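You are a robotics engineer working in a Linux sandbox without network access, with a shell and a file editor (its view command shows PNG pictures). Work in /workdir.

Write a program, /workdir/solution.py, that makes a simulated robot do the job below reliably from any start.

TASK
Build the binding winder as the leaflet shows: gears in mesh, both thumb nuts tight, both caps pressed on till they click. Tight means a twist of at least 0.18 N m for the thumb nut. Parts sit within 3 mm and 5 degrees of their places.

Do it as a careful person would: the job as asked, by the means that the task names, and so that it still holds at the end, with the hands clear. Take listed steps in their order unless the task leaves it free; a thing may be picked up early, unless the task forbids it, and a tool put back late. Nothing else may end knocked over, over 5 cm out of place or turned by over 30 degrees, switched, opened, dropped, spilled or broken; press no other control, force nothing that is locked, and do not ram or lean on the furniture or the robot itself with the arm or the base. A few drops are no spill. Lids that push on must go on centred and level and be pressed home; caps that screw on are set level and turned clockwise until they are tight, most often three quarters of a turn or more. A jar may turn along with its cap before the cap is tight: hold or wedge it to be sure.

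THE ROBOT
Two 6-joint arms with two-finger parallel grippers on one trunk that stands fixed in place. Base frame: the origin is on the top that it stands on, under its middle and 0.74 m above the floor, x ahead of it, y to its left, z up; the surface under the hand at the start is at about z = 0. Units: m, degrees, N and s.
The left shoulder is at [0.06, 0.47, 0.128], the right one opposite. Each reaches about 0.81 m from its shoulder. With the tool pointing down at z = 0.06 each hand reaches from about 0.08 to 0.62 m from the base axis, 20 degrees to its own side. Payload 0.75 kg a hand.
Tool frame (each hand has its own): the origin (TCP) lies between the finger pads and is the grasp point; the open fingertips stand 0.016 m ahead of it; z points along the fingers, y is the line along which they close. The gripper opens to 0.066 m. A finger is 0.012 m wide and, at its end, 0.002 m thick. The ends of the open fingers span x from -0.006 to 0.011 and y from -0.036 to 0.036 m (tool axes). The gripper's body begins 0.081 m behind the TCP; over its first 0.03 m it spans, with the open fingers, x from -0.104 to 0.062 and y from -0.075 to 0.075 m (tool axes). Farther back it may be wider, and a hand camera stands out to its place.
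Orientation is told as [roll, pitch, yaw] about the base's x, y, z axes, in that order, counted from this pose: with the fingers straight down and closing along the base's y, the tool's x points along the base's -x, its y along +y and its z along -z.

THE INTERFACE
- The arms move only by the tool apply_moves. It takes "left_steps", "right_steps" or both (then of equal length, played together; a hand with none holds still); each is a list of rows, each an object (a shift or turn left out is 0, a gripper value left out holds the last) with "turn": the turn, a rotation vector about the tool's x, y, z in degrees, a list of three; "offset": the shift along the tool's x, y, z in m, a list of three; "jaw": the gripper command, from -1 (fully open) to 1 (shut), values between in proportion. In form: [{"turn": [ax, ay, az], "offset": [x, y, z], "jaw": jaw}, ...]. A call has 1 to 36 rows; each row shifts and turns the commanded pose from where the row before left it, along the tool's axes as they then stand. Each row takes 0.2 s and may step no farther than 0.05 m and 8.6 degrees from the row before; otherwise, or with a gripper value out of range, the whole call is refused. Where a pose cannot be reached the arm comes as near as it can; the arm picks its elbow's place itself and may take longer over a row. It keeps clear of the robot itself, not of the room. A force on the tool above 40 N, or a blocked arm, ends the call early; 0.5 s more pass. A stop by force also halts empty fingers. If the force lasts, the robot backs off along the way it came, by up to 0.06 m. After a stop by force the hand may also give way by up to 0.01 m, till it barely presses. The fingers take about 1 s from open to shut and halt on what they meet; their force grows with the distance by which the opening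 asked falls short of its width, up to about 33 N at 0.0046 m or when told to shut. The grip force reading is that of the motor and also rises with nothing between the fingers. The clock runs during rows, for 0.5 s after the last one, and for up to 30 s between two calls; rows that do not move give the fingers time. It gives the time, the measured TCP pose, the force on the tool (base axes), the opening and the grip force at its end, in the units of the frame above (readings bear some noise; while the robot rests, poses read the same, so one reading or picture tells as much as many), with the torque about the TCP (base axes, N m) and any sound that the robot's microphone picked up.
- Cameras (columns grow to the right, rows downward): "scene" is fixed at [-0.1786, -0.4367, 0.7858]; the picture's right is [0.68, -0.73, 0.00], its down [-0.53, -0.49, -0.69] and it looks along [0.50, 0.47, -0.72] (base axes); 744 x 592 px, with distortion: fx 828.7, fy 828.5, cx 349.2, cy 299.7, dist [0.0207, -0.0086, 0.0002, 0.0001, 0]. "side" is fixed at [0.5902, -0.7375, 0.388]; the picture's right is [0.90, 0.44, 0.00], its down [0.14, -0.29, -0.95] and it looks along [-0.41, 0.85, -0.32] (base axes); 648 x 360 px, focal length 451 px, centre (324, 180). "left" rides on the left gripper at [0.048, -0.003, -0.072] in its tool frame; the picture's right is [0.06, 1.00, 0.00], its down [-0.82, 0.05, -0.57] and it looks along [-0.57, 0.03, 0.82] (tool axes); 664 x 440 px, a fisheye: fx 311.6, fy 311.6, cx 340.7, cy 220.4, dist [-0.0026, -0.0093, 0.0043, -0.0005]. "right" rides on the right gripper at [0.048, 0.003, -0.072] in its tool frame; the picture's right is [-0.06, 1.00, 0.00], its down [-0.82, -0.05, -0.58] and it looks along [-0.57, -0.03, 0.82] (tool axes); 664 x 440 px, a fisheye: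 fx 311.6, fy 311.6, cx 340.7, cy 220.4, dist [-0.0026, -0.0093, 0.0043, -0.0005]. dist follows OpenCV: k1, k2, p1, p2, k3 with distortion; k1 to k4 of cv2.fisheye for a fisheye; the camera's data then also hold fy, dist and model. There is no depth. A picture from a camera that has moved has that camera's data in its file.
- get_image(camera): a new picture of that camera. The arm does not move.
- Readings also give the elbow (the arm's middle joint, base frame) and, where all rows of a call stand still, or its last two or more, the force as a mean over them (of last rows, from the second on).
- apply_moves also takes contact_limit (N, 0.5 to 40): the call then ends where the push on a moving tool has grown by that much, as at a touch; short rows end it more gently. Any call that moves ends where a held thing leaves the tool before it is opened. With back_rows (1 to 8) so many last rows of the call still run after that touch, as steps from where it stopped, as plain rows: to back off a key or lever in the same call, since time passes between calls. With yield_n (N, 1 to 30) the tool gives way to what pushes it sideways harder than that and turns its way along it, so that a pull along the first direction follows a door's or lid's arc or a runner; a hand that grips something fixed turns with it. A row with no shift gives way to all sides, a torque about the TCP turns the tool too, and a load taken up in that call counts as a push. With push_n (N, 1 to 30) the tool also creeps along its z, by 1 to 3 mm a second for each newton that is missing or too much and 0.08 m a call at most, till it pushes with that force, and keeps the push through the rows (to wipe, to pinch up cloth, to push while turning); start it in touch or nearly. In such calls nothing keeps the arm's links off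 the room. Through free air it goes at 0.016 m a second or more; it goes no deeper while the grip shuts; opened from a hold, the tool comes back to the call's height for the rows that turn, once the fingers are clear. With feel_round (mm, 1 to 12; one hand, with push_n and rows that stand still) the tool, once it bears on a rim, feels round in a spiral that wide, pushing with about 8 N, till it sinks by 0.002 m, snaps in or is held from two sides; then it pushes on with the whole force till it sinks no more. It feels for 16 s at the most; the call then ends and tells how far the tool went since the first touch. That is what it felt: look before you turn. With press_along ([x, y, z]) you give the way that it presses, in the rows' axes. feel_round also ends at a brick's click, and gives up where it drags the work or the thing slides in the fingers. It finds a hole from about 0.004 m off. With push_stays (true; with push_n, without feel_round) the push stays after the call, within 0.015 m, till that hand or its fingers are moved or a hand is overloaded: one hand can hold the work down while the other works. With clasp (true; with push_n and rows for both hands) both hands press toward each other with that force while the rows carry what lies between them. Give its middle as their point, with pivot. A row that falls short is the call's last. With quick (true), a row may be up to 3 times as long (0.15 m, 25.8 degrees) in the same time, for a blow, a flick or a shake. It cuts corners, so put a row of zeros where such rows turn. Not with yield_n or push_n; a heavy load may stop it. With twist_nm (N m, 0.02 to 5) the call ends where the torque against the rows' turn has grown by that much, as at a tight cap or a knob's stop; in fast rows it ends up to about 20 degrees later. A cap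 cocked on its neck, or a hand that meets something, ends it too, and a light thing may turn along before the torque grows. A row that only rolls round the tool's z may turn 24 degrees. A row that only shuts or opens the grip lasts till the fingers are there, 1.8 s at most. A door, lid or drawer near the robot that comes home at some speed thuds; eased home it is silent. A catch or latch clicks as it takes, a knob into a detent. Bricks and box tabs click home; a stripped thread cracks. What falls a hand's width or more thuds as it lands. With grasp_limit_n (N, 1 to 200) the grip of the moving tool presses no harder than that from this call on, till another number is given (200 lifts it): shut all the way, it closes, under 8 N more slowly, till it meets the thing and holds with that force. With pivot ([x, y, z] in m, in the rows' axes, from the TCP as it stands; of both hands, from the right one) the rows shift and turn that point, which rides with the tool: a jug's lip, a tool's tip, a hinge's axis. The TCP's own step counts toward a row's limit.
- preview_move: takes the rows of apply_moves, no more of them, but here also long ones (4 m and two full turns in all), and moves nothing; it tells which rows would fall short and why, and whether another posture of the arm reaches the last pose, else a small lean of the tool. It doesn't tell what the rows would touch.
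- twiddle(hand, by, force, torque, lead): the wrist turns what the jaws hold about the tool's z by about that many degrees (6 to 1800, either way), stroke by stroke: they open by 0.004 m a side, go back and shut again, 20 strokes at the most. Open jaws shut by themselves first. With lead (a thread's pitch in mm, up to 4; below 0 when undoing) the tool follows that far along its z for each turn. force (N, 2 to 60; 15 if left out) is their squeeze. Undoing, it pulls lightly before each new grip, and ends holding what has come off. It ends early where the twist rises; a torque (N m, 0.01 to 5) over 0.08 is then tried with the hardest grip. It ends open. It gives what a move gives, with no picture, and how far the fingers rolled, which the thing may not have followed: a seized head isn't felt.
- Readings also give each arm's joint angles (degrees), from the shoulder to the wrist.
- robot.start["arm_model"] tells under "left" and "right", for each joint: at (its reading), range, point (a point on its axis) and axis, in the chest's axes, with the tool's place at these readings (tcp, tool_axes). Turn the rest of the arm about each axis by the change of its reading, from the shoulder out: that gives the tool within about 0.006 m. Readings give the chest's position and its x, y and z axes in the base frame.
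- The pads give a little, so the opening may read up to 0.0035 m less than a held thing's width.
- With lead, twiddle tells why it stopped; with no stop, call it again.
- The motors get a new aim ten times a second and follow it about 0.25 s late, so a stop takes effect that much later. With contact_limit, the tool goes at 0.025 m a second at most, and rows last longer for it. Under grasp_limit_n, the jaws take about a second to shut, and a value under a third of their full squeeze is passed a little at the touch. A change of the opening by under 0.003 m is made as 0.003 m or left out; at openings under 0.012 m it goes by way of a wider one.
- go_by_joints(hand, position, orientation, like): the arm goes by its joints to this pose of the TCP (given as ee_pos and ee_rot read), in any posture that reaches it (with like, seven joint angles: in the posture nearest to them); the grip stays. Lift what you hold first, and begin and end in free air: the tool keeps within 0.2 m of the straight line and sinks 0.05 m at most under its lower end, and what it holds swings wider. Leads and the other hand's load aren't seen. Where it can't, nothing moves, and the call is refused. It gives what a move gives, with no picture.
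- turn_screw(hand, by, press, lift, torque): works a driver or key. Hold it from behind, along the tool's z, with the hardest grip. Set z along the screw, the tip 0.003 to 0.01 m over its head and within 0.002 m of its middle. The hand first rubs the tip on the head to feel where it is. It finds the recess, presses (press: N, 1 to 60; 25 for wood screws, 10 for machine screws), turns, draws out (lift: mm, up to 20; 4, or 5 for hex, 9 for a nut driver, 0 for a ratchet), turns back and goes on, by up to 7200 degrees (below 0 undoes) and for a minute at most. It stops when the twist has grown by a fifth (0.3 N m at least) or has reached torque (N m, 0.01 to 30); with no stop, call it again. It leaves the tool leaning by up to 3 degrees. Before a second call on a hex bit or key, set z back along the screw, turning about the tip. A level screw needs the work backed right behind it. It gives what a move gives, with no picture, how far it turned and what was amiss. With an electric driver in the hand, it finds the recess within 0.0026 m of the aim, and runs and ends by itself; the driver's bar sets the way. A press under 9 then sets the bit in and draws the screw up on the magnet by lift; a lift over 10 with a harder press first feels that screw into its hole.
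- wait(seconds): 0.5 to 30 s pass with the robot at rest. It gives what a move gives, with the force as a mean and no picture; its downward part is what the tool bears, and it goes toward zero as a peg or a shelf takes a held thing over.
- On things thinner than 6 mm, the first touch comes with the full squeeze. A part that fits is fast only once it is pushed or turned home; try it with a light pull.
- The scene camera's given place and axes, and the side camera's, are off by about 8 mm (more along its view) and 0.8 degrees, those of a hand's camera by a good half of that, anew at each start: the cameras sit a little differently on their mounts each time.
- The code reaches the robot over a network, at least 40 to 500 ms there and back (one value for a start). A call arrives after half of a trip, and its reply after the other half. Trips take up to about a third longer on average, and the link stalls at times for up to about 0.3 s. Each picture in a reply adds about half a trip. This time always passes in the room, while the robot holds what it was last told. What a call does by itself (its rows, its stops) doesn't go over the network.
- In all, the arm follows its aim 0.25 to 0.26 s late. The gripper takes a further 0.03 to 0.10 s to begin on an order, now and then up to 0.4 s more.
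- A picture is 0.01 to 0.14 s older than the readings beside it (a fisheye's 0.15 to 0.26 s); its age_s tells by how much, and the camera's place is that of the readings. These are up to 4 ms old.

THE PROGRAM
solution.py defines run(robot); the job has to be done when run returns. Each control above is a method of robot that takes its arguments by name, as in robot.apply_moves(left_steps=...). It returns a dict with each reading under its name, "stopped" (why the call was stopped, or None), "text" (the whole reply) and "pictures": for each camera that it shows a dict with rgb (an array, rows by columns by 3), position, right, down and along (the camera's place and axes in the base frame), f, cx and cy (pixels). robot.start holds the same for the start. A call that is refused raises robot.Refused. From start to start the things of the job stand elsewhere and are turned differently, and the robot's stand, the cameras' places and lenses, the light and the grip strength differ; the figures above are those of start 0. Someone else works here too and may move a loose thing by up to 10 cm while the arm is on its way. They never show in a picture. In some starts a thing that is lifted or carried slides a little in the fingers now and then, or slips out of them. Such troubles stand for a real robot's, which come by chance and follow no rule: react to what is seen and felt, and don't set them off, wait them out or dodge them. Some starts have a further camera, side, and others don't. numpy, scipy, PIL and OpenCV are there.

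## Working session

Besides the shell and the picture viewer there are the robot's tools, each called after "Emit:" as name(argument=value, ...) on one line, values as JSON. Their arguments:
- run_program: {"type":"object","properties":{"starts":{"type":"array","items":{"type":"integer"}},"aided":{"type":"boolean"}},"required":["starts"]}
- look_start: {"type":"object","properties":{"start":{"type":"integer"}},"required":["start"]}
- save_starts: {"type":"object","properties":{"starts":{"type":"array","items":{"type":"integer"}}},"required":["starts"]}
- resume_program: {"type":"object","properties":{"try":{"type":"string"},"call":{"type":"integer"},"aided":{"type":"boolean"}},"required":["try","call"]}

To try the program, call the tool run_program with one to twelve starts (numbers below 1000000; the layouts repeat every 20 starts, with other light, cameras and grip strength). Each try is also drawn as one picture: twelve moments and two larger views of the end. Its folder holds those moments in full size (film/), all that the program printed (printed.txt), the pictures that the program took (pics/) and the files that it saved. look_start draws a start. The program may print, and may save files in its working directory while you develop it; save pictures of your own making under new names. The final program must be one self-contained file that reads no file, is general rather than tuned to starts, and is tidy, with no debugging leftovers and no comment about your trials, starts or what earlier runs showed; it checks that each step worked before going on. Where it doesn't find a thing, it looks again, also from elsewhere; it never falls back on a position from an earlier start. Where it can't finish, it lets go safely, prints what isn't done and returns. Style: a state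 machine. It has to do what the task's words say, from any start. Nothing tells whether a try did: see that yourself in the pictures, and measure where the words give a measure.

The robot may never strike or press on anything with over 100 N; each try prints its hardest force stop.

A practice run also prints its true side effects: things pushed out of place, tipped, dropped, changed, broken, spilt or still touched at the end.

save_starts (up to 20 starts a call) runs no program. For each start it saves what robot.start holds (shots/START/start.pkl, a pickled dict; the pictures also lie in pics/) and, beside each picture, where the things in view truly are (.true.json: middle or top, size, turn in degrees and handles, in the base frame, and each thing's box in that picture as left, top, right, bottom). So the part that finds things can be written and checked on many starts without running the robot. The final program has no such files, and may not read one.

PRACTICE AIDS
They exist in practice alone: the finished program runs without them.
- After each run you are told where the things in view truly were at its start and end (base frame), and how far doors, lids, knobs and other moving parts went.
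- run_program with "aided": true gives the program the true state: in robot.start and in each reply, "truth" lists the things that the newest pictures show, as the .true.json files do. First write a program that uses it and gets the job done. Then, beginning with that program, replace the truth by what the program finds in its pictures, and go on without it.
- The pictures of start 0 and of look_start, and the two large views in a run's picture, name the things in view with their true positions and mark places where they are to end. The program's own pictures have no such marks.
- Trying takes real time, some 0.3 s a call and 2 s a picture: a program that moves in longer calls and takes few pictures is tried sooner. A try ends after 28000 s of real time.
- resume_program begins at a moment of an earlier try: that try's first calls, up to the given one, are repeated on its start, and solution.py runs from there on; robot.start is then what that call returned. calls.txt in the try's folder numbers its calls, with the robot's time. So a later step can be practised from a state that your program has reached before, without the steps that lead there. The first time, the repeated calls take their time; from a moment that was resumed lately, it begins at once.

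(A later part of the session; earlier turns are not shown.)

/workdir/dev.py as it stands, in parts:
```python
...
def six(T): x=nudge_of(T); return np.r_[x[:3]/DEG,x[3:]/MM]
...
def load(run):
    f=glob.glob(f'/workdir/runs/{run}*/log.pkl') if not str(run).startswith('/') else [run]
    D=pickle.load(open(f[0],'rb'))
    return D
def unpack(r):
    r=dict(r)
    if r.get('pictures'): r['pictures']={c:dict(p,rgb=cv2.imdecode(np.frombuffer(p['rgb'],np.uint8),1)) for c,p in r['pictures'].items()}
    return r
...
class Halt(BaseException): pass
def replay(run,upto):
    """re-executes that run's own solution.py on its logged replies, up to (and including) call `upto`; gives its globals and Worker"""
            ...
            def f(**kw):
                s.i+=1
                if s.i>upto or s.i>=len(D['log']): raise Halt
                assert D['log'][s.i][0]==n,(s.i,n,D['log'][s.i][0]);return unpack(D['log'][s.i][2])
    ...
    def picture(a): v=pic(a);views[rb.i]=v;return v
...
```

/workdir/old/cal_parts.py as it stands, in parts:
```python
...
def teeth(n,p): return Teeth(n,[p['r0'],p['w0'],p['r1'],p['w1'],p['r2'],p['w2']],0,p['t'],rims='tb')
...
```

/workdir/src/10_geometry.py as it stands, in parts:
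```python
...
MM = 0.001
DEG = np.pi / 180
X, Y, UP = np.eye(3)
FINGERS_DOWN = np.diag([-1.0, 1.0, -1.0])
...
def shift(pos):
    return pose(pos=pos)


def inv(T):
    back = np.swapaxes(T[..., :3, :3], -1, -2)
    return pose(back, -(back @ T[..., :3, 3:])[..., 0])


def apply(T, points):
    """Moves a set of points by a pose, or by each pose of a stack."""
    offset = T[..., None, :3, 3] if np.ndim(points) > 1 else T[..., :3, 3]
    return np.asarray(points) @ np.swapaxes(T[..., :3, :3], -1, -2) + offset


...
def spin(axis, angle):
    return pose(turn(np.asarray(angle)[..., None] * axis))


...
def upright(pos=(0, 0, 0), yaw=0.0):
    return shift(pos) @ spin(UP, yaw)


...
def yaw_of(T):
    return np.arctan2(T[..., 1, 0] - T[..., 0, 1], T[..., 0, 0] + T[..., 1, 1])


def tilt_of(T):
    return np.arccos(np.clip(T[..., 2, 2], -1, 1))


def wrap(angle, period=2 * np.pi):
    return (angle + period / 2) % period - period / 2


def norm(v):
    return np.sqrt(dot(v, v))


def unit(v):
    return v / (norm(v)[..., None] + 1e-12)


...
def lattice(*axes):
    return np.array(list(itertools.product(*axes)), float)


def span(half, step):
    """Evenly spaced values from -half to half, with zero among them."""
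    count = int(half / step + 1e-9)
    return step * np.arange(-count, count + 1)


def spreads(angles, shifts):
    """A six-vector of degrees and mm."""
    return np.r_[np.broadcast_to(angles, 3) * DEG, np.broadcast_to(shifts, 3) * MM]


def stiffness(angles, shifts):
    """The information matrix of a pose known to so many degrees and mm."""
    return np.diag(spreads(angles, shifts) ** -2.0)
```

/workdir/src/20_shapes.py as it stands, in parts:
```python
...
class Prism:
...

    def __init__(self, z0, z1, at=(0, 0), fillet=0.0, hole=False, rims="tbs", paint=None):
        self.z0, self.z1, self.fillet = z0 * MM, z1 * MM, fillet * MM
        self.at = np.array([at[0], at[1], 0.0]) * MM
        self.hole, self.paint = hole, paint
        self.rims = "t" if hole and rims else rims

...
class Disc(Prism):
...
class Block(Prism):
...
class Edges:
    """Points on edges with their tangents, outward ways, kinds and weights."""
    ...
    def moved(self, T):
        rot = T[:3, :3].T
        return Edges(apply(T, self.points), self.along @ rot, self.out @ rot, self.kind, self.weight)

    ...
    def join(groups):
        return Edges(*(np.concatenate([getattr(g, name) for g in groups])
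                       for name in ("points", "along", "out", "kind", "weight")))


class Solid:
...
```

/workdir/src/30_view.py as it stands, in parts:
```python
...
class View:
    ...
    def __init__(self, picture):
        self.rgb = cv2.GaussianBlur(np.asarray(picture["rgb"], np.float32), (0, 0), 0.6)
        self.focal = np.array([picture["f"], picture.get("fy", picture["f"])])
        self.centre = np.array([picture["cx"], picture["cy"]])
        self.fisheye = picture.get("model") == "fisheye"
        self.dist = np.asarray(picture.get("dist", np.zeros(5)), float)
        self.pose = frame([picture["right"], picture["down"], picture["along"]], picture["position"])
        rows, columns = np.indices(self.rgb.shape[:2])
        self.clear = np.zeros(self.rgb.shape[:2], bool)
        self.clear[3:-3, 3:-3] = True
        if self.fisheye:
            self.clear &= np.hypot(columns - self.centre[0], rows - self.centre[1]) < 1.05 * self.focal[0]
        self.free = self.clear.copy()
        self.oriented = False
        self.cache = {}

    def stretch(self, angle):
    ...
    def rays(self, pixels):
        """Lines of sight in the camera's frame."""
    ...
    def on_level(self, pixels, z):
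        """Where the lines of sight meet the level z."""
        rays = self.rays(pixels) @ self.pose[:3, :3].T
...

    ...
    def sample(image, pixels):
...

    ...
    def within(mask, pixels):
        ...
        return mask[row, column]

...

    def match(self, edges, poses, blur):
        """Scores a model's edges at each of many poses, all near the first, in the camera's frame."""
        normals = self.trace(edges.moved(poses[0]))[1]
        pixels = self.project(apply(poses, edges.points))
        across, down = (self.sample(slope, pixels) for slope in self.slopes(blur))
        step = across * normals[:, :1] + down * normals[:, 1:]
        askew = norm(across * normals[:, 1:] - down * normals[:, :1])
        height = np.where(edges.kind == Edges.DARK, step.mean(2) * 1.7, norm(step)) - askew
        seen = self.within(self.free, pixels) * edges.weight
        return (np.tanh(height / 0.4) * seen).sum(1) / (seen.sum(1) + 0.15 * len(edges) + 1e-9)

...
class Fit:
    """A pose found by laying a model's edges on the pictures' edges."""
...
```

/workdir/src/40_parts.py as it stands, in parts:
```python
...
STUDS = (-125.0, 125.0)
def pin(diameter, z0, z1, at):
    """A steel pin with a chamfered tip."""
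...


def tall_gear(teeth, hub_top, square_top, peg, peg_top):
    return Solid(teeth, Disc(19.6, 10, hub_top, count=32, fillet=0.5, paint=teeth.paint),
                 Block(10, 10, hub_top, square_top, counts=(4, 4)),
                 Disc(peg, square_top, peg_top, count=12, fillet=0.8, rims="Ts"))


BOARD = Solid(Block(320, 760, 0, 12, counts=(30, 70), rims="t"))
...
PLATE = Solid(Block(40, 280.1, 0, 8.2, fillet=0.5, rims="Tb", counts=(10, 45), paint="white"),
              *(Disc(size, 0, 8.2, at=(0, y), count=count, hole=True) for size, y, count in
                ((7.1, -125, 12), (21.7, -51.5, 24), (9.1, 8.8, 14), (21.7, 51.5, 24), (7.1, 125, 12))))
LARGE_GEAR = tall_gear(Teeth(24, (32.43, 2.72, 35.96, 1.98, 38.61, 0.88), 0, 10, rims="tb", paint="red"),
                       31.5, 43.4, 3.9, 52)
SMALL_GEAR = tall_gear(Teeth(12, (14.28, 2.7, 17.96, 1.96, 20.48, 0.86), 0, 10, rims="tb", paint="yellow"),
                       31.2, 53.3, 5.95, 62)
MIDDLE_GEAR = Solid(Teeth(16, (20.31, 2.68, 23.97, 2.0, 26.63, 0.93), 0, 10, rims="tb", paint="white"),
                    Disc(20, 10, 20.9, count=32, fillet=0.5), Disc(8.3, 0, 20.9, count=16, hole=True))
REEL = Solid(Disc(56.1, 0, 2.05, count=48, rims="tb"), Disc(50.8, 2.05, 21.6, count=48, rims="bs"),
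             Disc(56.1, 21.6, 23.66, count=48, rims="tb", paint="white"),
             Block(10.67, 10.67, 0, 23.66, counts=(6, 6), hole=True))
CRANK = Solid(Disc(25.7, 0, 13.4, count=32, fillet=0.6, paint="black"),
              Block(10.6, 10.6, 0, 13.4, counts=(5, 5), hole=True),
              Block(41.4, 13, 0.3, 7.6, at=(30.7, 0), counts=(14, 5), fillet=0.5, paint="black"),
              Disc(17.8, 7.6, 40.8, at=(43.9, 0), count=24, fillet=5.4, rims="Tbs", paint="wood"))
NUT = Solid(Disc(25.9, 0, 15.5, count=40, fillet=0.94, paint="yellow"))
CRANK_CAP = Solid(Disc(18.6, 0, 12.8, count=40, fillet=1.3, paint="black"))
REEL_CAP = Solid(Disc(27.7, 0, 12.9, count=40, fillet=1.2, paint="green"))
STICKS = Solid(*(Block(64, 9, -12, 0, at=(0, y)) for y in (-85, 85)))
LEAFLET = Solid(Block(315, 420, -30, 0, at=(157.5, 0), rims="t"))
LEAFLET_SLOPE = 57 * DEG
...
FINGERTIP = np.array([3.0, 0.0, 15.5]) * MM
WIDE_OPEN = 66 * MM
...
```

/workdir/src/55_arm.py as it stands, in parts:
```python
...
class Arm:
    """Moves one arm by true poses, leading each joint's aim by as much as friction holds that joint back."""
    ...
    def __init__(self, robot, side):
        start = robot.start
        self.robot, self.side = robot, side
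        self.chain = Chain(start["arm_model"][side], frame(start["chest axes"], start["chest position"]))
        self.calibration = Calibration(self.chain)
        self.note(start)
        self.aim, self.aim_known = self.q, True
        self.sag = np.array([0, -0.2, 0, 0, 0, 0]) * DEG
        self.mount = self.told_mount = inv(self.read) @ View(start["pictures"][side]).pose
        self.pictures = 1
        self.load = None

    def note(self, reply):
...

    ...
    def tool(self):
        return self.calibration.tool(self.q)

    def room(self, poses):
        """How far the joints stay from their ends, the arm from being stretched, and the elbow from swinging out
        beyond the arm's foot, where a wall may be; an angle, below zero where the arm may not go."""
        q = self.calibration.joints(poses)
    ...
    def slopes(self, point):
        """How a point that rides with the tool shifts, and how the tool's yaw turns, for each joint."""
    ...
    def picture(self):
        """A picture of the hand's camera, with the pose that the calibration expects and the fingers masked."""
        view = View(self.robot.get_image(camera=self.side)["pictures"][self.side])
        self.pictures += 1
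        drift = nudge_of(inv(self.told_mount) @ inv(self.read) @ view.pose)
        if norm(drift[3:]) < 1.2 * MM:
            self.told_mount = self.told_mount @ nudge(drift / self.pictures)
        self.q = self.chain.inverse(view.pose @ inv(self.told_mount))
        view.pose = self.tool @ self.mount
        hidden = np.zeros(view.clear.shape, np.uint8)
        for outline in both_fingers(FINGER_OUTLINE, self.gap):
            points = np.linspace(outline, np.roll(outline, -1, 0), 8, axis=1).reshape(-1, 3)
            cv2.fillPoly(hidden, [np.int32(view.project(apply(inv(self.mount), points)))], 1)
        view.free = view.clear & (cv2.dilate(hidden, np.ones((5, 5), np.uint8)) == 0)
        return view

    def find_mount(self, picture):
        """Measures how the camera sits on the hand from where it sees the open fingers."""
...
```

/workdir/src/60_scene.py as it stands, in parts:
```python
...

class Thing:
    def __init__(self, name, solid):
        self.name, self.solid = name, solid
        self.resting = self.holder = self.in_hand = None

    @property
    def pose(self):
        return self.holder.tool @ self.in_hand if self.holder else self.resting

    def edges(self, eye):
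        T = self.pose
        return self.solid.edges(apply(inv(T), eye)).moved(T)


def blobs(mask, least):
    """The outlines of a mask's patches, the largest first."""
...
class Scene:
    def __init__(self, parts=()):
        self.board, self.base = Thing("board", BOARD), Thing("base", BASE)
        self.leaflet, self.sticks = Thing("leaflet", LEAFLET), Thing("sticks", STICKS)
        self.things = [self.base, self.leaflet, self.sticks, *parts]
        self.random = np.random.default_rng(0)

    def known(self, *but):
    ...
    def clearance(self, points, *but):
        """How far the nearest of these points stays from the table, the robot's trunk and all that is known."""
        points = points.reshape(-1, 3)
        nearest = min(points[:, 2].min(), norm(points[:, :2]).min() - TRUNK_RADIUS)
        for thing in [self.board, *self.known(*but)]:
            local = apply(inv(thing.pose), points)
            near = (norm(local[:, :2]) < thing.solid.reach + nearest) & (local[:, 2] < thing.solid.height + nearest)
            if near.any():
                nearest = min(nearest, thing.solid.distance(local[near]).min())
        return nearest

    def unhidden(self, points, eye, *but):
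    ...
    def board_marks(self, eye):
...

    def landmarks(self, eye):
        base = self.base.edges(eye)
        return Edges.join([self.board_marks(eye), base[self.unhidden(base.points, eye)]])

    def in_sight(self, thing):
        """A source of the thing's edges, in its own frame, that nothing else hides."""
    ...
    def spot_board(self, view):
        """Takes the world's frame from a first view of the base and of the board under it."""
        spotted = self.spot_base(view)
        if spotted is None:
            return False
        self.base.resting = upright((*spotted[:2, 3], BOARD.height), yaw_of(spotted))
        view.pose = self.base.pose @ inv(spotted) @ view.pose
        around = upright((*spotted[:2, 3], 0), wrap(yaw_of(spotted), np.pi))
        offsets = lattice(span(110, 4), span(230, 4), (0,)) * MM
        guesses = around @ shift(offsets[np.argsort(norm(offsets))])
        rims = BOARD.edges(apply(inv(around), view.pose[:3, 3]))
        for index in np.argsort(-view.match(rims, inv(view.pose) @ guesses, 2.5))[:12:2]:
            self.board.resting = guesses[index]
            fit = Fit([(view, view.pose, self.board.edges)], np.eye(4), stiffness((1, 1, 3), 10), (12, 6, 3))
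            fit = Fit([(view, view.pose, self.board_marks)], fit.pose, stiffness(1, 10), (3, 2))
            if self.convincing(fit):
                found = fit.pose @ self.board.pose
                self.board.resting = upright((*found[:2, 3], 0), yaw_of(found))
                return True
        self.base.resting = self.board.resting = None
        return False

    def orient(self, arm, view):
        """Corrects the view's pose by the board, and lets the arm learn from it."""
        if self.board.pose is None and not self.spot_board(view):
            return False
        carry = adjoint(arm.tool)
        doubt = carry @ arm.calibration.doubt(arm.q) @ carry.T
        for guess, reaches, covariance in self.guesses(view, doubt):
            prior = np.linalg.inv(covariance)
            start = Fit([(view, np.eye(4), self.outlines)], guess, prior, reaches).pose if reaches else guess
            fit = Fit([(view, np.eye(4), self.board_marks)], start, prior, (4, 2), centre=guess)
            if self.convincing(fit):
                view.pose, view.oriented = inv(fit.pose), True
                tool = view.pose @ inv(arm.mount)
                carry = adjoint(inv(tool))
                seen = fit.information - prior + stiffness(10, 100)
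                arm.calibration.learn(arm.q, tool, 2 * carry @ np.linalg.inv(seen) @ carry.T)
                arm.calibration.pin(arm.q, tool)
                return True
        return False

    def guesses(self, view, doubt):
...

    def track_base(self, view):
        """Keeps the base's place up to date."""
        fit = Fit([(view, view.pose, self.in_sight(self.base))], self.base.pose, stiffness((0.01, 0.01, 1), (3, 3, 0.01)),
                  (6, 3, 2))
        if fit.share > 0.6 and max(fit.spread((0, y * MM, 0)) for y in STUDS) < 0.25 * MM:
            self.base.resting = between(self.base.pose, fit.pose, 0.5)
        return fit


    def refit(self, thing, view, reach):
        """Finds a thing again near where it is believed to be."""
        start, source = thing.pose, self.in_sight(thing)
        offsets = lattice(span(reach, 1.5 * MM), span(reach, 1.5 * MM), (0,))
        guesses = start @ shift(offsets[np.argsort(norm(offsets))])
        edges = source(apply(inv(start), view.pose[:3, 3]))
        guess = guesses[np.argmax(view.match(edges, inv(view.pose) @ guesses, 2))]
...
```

View /workdir/view/m.png

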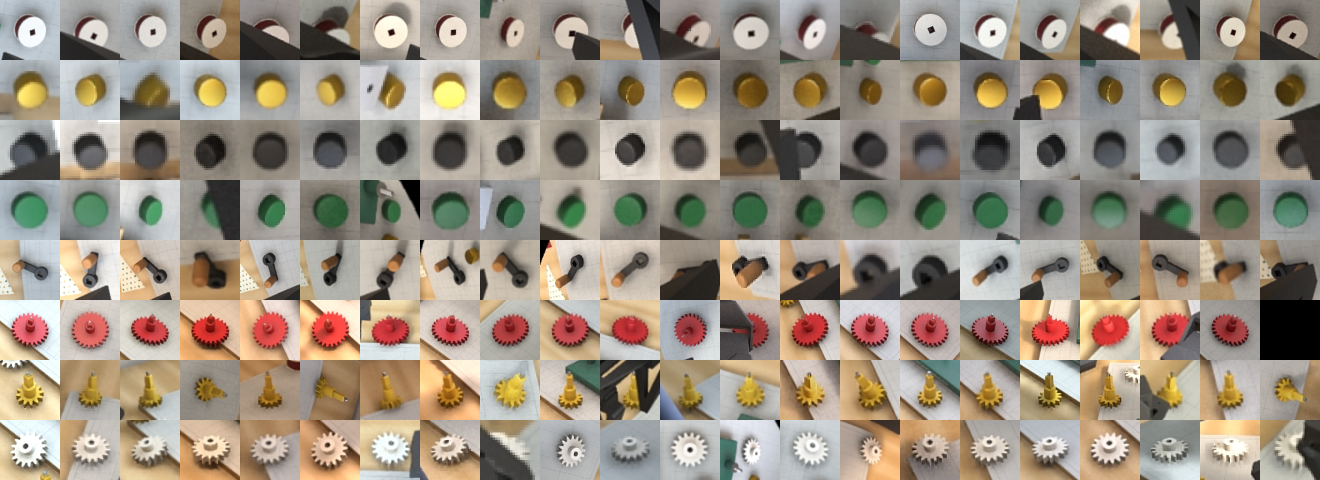

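```bash
cd /workdir; cp -r src old/src_v2; python3 - <<'E'
def sub(f,a,b,n=1):
    s=open(f).read();assert a in s,(f,a);open(f,'w').write(s.replace(a,b,n))
import re
# shapes: no paint on prisms
sub('src/20_shapes.py',', rims="tbs", paint=None):',', rims="tbs"):')
sub('src/20_shapes.py','self.hole, self.paint = hole, paint','self.hole = hole')
s=open('src/40_parts.py').read()
s=re.sub(r', paint=("\w+"|teeth.paint)','',s)
s=s.replace('''def tall_gear(teeth, hub_top, square_top, peg, peg_top):
    return Solid(teeth, Disc(19.6, 10, hub_top, count=32, fillet=0.5),
                 Block(10, 10, hub_top, square_top, counts=(4, 4)),
                 Disc(peg, square_top, peg_top, count=12, fillet=0.8, rims="Ts"))
''','''def tall_gear(teeth, hub_top, square_top, peg, peg_top):
    return Solid(teeth, Disc(19.6, 10, hub_top, count=32, fillet=0.5),
                 Block(10, 10, hub_top, square_top - 2, counts=(4, 4)),
                 Block(8.2, 8.2, square_top - 2, square_top, counts=(3, 3), rims="T"),
                 Disc(peg, square_top, peg_top, count=12, fillet=0.8, rims="Ts"))
''').replace('31.5, 43.4, 3.9','31.5, 45.3, 3.9').replace('31.2, 53.3, 5.95','31.2, 55.3, 5.95')
s=s.replace('Block(315, 420, -30, 0, at=(157.5, 0), rims="t")','Block(315, 760, -30, 0, at=(157.5, 0), rims="")')
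open('src/40_parts.py','w').write(s)
sub('src/30_view.py','''    def match(self''','''    def edginess(self):
        if "edges" not in self.cache:
            across, down = self.slopes(1)
            self.cache["edges"] = cv2.GaussianBlur(np.tanh(np.hypot(norm(across), norm(down)) / 0.25), (0, 0), 1.0)
        return self.cache["edges"]

    def paint(self, name):
        """How much each pixel looks like a paint, from 0 to 1."""
        if name not in self.cache:
            red, green, blue = np.moveaxis(self.rgb / self.cast + 8, 2, 0)
            light = green / np.percentile(green[self.free], 70)
            tint = np.maximum(np.abs(np.log(red / green)), np.abs(np.log(blue / green)))
            tests = {"red": (ramp(red / green, 1.4, 1.7), ramp(blue / green, 0.6, 0.8)),
                     "yellow": (ramp(blue / green, 0.68, 0.5), ramp(red / green, 1.65, 1.45)),
                     "green": (ramp(green / red, 1.15, 1.35), ramp(green / blue, 1.0, 1.15)),
                     "black": (ramp(light, 0.75, 0.55), ramp(tint, 0.45, 0.3)),
                     "white": (ramp(light, 0.5, 0.7), ramp(tint, 0.33, 0.2))}[name]
            self.cache[name] = np.float32(np.minimum(*tests))
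        return self.cache[name]

    def match(self''')
sub('src/30_view.py','''        self.oriented = False
''','''        self.oriented = False
        self.cast = np.ones(3, np.float32)
''')
sub('src/10_geometry.py','''def spreads(''','''def circle(radius, count=16):
    return apply(spin(UP, np.arange(count) * 2 * np.pi / count), X * radius)


def ramp(value, zero, one):
    return np.clip((value - zero) / (one - zero), 0, 1)


def spreads(''')
sub('src/55_arm.py','''        return self.calibration.tool(self.q)

''','''        return self.calibration.tool(self.q)

    pose = tool

''')
sub('src/55_arm.py','''        self.pictures = 1
''','''        self.pictures, self.cast = 1, np.ones(3, np.float32)
''')
sub('src/55_arm.py','''        view.pose = self.tool @ self.mount
''','''        view.pose, view.cast = self.tool @ self.mount, self.cast
''')
s=open('src/60_scene.py').read()
s=s.replace(s[s.index('class Thing:'):s.index('    def edges(self, eye):')],'''class Thing:
    """Something with a known shape. Its pose is kept in the frame of what carries it: a hand, the base or the world."""

    def __init__(self, name, solid):
        self.name, self.solid = name, solid
        self.carrier = self.local = None

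    @property
    def pose(self):
        return self.carrier.pose @ self.local if self.carrier else self.local

    def put(self, T, carrier=None):
        self.carrier, self.local = carrier, inv(carrier.pose) @ T if carrier else T

''')
s=s.replace('self.base.resting = self.board.resting = None','self.base.local = self.board.local = None')
s=re.sub(r'self\.(base|board)\.resting = (.*)',r'self.\1.put(\2)',s)
s=s.replace('''        self.things = [self.base, self.leaflet, self.sticks, *parts]''','''        self.things = [self.base, self.sticks, *parts]''')
s=s.replace('for thing in [self.board, *self.known(*but)]:','for thing in [self.board, self.leaflet, *self.known(*but)]:')
s=s.replace('''    def landmarks(self, eye):
        base = self.base.edges(eye)
        return Edges.join([self.board_marks(eye), base[self.unhidden(base.points, eye)]])

''','')
s=s.replace('''                arm.calibration.pin(arm.q, tool)
''','''                arm.calibration.pin(arm.q, tool)
                grey = np.median(view.sample(view.rgb, view.pixels(fit.edges.points)), 0)
                arm.cast = view.cast = grey / grey[1]
''')
s=s[:s.index('    def track_base')]+'''    def track_base(self, view):
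        """Keeps the base's place up to date, for it slides when it is pushed."""
        base = self.base.pose

        def source(eye):
            eye = apply(base, eye)
            groups = [(thing, thing.edges(eye)) for thing in self.things if self.base in (thing, thing.carrier)]
            return Edges.join([edges[self.unhidden(edges.points, eye, thing)] for thing, edges in groups]).moved(inv(base))
        prior = stiffness((0.01, 0.01, 0.4), (0.8, 0.8, 0.01))
        fits = [Fit([(view, view.pose, source)], base, prior / slack, reaches) for slack, reaches in ((1, (4, 2)), (9, (14, 7, 3, 2)))]
        fit = fits[int(fits[1].share > fits[0].share + 0.05)]
        if fit.share > 0.55 and fit.count > 40:
            self.base.put(upright((*fit.pose[:2, 3], BOARD.height), yaw_of(fit.pose)))
        return fit
'''
open('src/60_scene.py','w').write(s)
E
cat > src/65_kit.py <<'E'


# ---------------------------------------------------------------- the parts and where they belong

class Part(Thing):
    """A piece of the kit; its dimensions are given in mm.

    paint, mark: its colour, and the circle that it is spotted by (y, z, radius, radius of the paint)
    seat: its place along and above the base
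    width, tips: how wide it is where the fingers take it, and how high their tips then are
    gates: the heights above the seat at which it has to slip over something
    mate: the gear that it meshes with or sits on"""
    trial_yaws = (0,)
    lookalikes, telltale = (), None
    grasp_yaws = np.arange(0, 360, 15)
    leans = seat_leans = (0, 15, -15, 25, -25, 35, -35)
    pinch = FINGERTIP
    twist, sway = 3 * DEG, 0.4
    raised = (0,)

    def __init__(self, name, solid, paint, mark, seat, width, tips, gates, mate=None):
        super().__init__(name, solid)
        self.paint, self.mark, self.mark_radii = paint, np.array([0, *mark[:2]]) * MM, np.array(mark[2:]) * MM
        self.seat = np.array([0, *seat]) * MM
        self.width, self.tips, self.gates = width * MM, tips * MM, np.array(gates) * MM
        self.mate = mate
        self.done = False

    def yaws(self, base):
        """The yaws, counted from the base's, at which it fits."""
        return np.arange(0, 360, 15) * DEG

    def seats(self, base):
        return base.pose @ upright(self.seat, self.yaws(base))

    def nearest_seat(self, base):
        seats = self.seats(base)
        return seats[np.argmin(np.abs(yaw_of(inv(seats) @ self.pose)))]

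    def grasps(self, leans):
        """Poses of the tool in the part's frame, and how far each leans."""
        yaw, lean = lattice(self.grasp_yaws, leans).T * DEG
        height = self.tips + 5.5 * MM * np.abs(np.sin(lean))
        return upright(height[:, None] * UP, yaw) @ spin(Y, lean) @ pose(FINGERS_DOWN) @ shift(-self.pinch), lean

    def opening(self):
        return min(self.width + 14 * MM, WIDE_OPEN)

    def headroom(self):
        """How far above the grasp the open fingers are clear of it."""
        return max(self.solid.height - self.tips + 12 * MM, 45 * MM)

    def offsets(self, gate):
        """Where to aim, try after try, when it catches at a gate."""
        return [np.eye(4)] * 2 + [upright(apply(spin(UP, 2.4 * k), X * (0.7 + 0.12 * k) * MM)) for k in range(8)]

    def corners(self):
        """Points round its foot."""
        return np.vstack([prism.points[::3] + UP * prism.z0 for prism in self.solid.prisms if not prism.hole])


class Gear(Part):
    twist, sway = 0.6 * DEG, 2

    def __init__(self, *args, **kw):
        super().__init__(*args, **kw)
        self.pitch = self.solid.prisms[0].pitch
        self.trial_yaws = self.pitch * np.array([0, 1, -1]) / 3
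        if isinstance(self.solid.prisms[2], Block):
            self.lookalikes, self.telltale = np.arange(0, 89 * DEG, self.pitch), Solid(*self.solid.prisms[2:4])

    def yaws(self, base):
        if self.mate is None:
            return np.arange(4) * np.pi / 2
        ahead = wrap(yaw_of(inv(base.pose) @ self.mate.pose) - np.pi / 2, self.mate.pitch) / self.mate.pitch
        return -np.pi / 2 + self.pitch * (np.arange(round(2 * np.pi / self.pitch)) + 0.5 - ahead)

    def offsets(self, gate):
        return spin(UP, self.pitch * np.array([0, 0, 1, -1, 2, -2, 3, -3, 4]) / 8) if gate else super().offsets(gate)


class Plate(Part):
    trial_yaws = np.arange(0, 360, 3) * DEG
    lookalikes, telltale = (0, np.pi), Solid(PLATE.prisms[3])
    grasp_yaws = (90, 270)
    leans = seat_leans = (0, 10, -10, 20, -20)
    twist, sway = 0.2 * DEG, 2
    raised = (12 * MM, 0)

    def yaws(self, base):
        return np.zeros(1)


class Nut(Part):
    seat_leans = (0,)
    pinch = FINGERTIP - 2 * MM * X


class Reel(Part):
    trial_yaws = np.arange(-45, 45, 10) * DEG
    twist, sway = 0.8 * DEG, 2

    def yaws(self, base):
        return yaw_of(inv(base.pose) @ self.mate.pose) + np.arange(4) * np.pi / 2


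class Crank(Reel):
    trial_yaws = np.arange(0, 360, 8) * DEG
    grasp_yaws = np.r_[span(45, 15), 180 + span(45, 15)]

    def yaws(self, base):
        yaws = super().yaws(base)
        return yaws[[np.argmin(np.sin(yaws))]]


class Cap(Part):
    pass


def kit():
    """The parts in the leaflet's order."""
    large = Gear("large gear", LARGE_GEAR, "red", (0, 10, 35.5, 26), (-51.5, 18), 19.6, 13.5, (22.2,))
    middle = Gear("middle gear", MIDDLE_GEAR, "white", (0, 10, 23.5, 16), (9, 18), 20, 13, (28.2, 10), large)
    small = Gear("small gear", SMALL_GEAR, "yellow", (0, 10, 17.5, 12), (51.5, 18), 19.6, 13.5, (22.2, 10), middle)
    return [large, middle, small,
            Plate("bridge plate", PLATE, "white", (51.5, 8.2, 10.8, 15), (0, 40.1), 40, 0.5, (18, 9.3, 6.1)),
            *(Nut("thumb nut", NUT, "yellow", (0, 15.5, 12.9, 8), (y, 48.3), 25.9, 4, (9.8,)) for y in STUDS),
            Reel("reel", REEL, "white", (0, 23.7, 28, 18), (51.5, 49.3), 56.1, 15, (24,), small),
            Crank("crank", CRANK, "black", (0, 13.4, 12.8, 9.5), (-51.5, 49.5), 25.7, 3.5, (13.8,), large),
            Cap("crank cap", CRANK_CAP, "black", (0, 12.8, 9.3, 5), (-51.5, 63.3), 18.6, 3.5, (6.9,), large),
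            Cap("reel cap", REEL_CAP, "green", (0, 12.9, 13.8, 8), (51.5, 73.3), 27.7, 3.5, (6.9,), small)]
E
cat > src/67_search.py <<'E'


# ---------------------------------------------------------------- finding the parts

class Finder:
    """Spots a part by a painted circle seen from above, then lays its whole shape on the picture."""
    CELL = 2 * MM

    def __init__(self, scene):
        self.scene = scene

    def hints(self, part, view):
        """Scores and pixels of the likeliest places of the part's mark."""
        across, along = np.arange(-0.27, 0.2, self.CELL), span(0.5, self.CELL)
        cells = np.stack(np.broadcast_arrays(across[:, None], along, part.mark[2] + part.raised[0] + 9 * MM), -1)
        places = apply(self.scene.board.pose, cells)
        pixels = view.pixels(places)
        sight = view.pose[:3, 3] - places
        seen = np.float32(view.within(view.free, pixels) & (unit(sight)[..., 2] > 0.5) & (norm(sight) < 0.45))

        def round_about(values, radius):
            steps = span(radius + 2 * self.CELL, self.CELL)
            ring = ramp(np.abs(np.hypot(steps[:, None], steps) - radius), self.CELL, 0)
            return cv2.filter2D(values * seen, -1, np.float32(ring / ring.sum()))
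        rim, inside = part.mark_radii
        score = round_about(view.sample(view.edginess(), pixels), rim) * round_about(view.sample(view.paint(part.paint), pixels), inside)
        score *= 1 - 0.8 * round_about(view.sample(view.edginess(), pixels), rim + 7 * MM)
        peaks = (score == cv2.dilate(score, np.ones((11, 11), np.uint8))) & (score > 0.08)
        peaks[peaks] = self.scene.unhidden(places[peaks] + UP * 4 * MM, view.pose[:3, 3], part)
        return sorted(zip(score[peaks], map(tuple, pixels[peaks])), reverse=True)[:4]

    def supports(self, part, place):
        """The planes that a part near this place may rest on: the board, the table, or both at the board's rim."""
        board, half = self.scene.board.pose, BOARD.prisms[0].half
        local = apply(inv(board), place)[:2]
        side = np.argmax(np.abs(local) - half)
        beyond, out = abs(local[side]) - half[side], np.eye(3)[side] * np.sign(local[side])
        planes = [board @ shift(UP * (BOARD.height + rise)) for rise in part.raised if beyond < 20 * MM]
        if beyond > part.mark_radii[0] - 12 * MM:
            planes.append(board)
        if -20 * MM - part.solid.reach + part.mark_radii[0] < beyond < part.solid.reach + 12 * MM:
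            rim = board @ shift(out * half[side] + UP * BOARD.height)
            planes += list(rim @ spin(np.cross(UP, out), np.array([10, 15, 20, 26, 32]) * DEG))
        return planes

    def best_guess(self, part, view, starts, reach):
        """The best of these poses, each shifted about on its support and turned about the part's mark."""
        offsets = lattice(span(reach, 1.5 * MM), span(reach, 1.5 * MM), (0,))
        offsets = shift(offsets[np.argsort(norm(offsets))])
        blur = np.clip(round(0.6 * MM * view.focal[0] / norm((view.pose - starts[0])[:3, 3])), 1, 2)
        best, most = None, -np.inf
        for start in starts:
            edges = part.solid.edges(apply(inv(start), view.pose[:3, 3]))
            scores = view.match(edges, inv(view.pose) @ start @ offsets, blur)
            if scores.max() > most:
                best, most = start @ offsets[np.argmax(scores)], scores.max()
        return best

    def fit(self, part, view, guess):
        def source(eye):
            edges = part.solid.edges(eye)
            return edges[self.scene.unhidden(apply(guess, edges.points), apply(guess, eye), part)]
        prior = stiffness((0.2, 0.2, 4), (4, 4, 0.4)) if tilt_of(guess) < 3 * DEG else stiffness(3, (4, 4, 1.5))
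        fit = Fit([(view, view.pose, source)], guess, prior, (6, 3, 2))
        pixels = view.pixels(apply(fit.pose, part.mark + circle(part.mark_radii[1])))
        fit.paint = np.mean(view.sample(view.paint(part.paint), pixels[view.within(view.free, pixels)]).tolist() or 0)
        fit.shown = fit.count / len(part.solid.edges(apply(inv(fit.pose), view.pose[:3, 3])))
        return fit

    def examine(self, part, view, pixel):
        """Fits the part with its mark at this pixel."""
        fits = []
        for plane in self.supports(part, view.on_level(pixel, part.mark[2] + 9 * MM)):
            camera = inv(plane) @ view.pose
            ray = camera[:3, :3] @ view.rays(pixel)
            mark = camera[:3, 3] + ray * (part.mark[2] - camera[2, 3]) / ray[2]
            starts = plane @ upright(mark, np.array(part.trial_yaws)) @ shift(-part.mark)
            fits.append(self.fit(part, view, self.best_guess(part, view, starts, 3 * MM)))
        return max(fits, key=lambda fit: fit.share - 0.03 * (tilt_of(fit.pose) > 3 * DEG))

    def find(self, part, views):
        """Looks for a part in these views, and notes its pose if it is there."""
        hints = sorted(((score, pixel, number) for number, view in enumerate(views) for score, pixel in self.hints(part, view)),
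                       reverse=True)
        fits = []
        for score, pixel, number in hints[:12]:
            fit = self.examine(part, views[number], np.array(pixel))
            fit.hint = score
            self.log.append(fit)
            if fit.share > 0.6 and fit.paint > 0.5 and fit.shown > 0.6:
                fits.append(fit)
            if len(fits) == 3:
                break
        if fits:
            part.put(max(fits, key=lambda fit: fit.share * fit.paint * fit.shown ** 0.3).pose)
        return bool(fits)
E
cat > t.py <<'E'
from dev import *
import json
def survey_views(run):
    G,W,V,D=replay(run,23)
    parts=kit();S=Scene(parts);arms={}
    class Rb: start=unpack(D['log'][0][2])
    ch=W.scene.board.pose;views=[]
    S.board.put(W.scene.board.pose);S.base.put(W.scene.base.pose)
    fix=W.scene.base.pose
    return G,W,V,D
for run in('009','010_start4'):
    D=load(run);parts=kit();S=Scene(parts)
    class Rb:
        start=unpack(D['log'][0][2])
        def get_image(s,camera): return s.r
    rb=Rb();A={s:Arm(rb,s) for s in('left','right')};views=[]
    for s,a in A.items():a.find_mount(rb.start['pictures'][s])
    for n,kw,r in D['log'][:24]:
        if n=='get_image':
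            rb.r=unpack(r);a=A[kw['camera']];a.note(rb.r);v=a.picture()
            if S.orient(a,v):S.track_base(v)
            views.append(v)
    F=Finder(S)
    for i in(3,0,6,1,2,7,4,5,8,9):
        p=parts[i];F.log=[];t=time.time();F.find(p,views);print(p.name,'%.1fs'%(time.time()-t),None if p.pose is None else six(inv(S.base.pose)@p.pose))
        print('    ',' | '.join('%.0f,%.0f h%.2f s%.2f p%.1f v%.1f'%(*apply(inv(S.base.pose),f.pose[:3,3])[:2]*1000,f.hint,f.share,f.paint,f.shown) for f in F.log[:6]))
E
python3 t.py
```

```text
Traceback (most recent call last):
  File "/workdir/t.py", line 20, in <module>
    rb.r=unpack(r);a=A[kw['camera']];a.note(rb.r);v=a.picture()
                                     ~~~~~~^^^^^^
  File "/workdir/src/55_arm.py", line 23, in note
    rot = Rotation.from_euler("xyz", reply[f"{self.side}_ee_rot"], degrees=True).as_matrix()
                                     ~~~~~^^^^^^^^^^^^^^^^^^^^^^^
KeyError: 'left_ee_rot'
```

```bash
cd /workdir && ls && ls src dv runs && wc -l src/*.py dv/*.py && cat build.sh
```

```text
__pycache__
build.sh
cams4.pkl
cams4b.pkl
dev.py
dv
finger.pkl
fr.py
ln.sh
mont.py
old
pics
runs
shots
solution.py
src
start0
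t.py
view
dv:
h.py
plan_test.py
rec.py
seed.py
x1.py
x2.py
x3.py

runs:
002_start0
003_start0
004_start0
005_start6
006_start0
007_start1
007_start2
007_start3
007_start4
008_start1
008_start2
009_start2
010_start2
010_start4

src:
10_geometry.py
20_shapes.py
30_view.py
40_parts.py
50_kinematics.py
55_arm.py
60_scene.py
65_kit.py
67_search.py
70_plan.py
80_skills.py
  154 src/10_geometry.py
  188 src/20_shapes.py
  188 src/30_view.py
   99 src/40_parts.py
  112 src/50_kinematics.py
  202 src/55_arm.py
  174 src/60_scene.py
  131 src/65_kit.py
   96 src/67_search.py
  105 src/70_plan.py
  135 src/80_skills.py
    6 dv/h.py
   35 dv/plan_test.py
   25 dv/rec.py
   40 dv/seed.py
   57 dv/x1.py
   13 dv/x2.py
   38 dv/x3.py
 1798 total
#!/bin/bash
# usage: build.sh [extra dev files...]
cd /workdir; cat src/*.py "$@" > solution.py; python3 -m py_compile solution.py && wc -l solution.py
```

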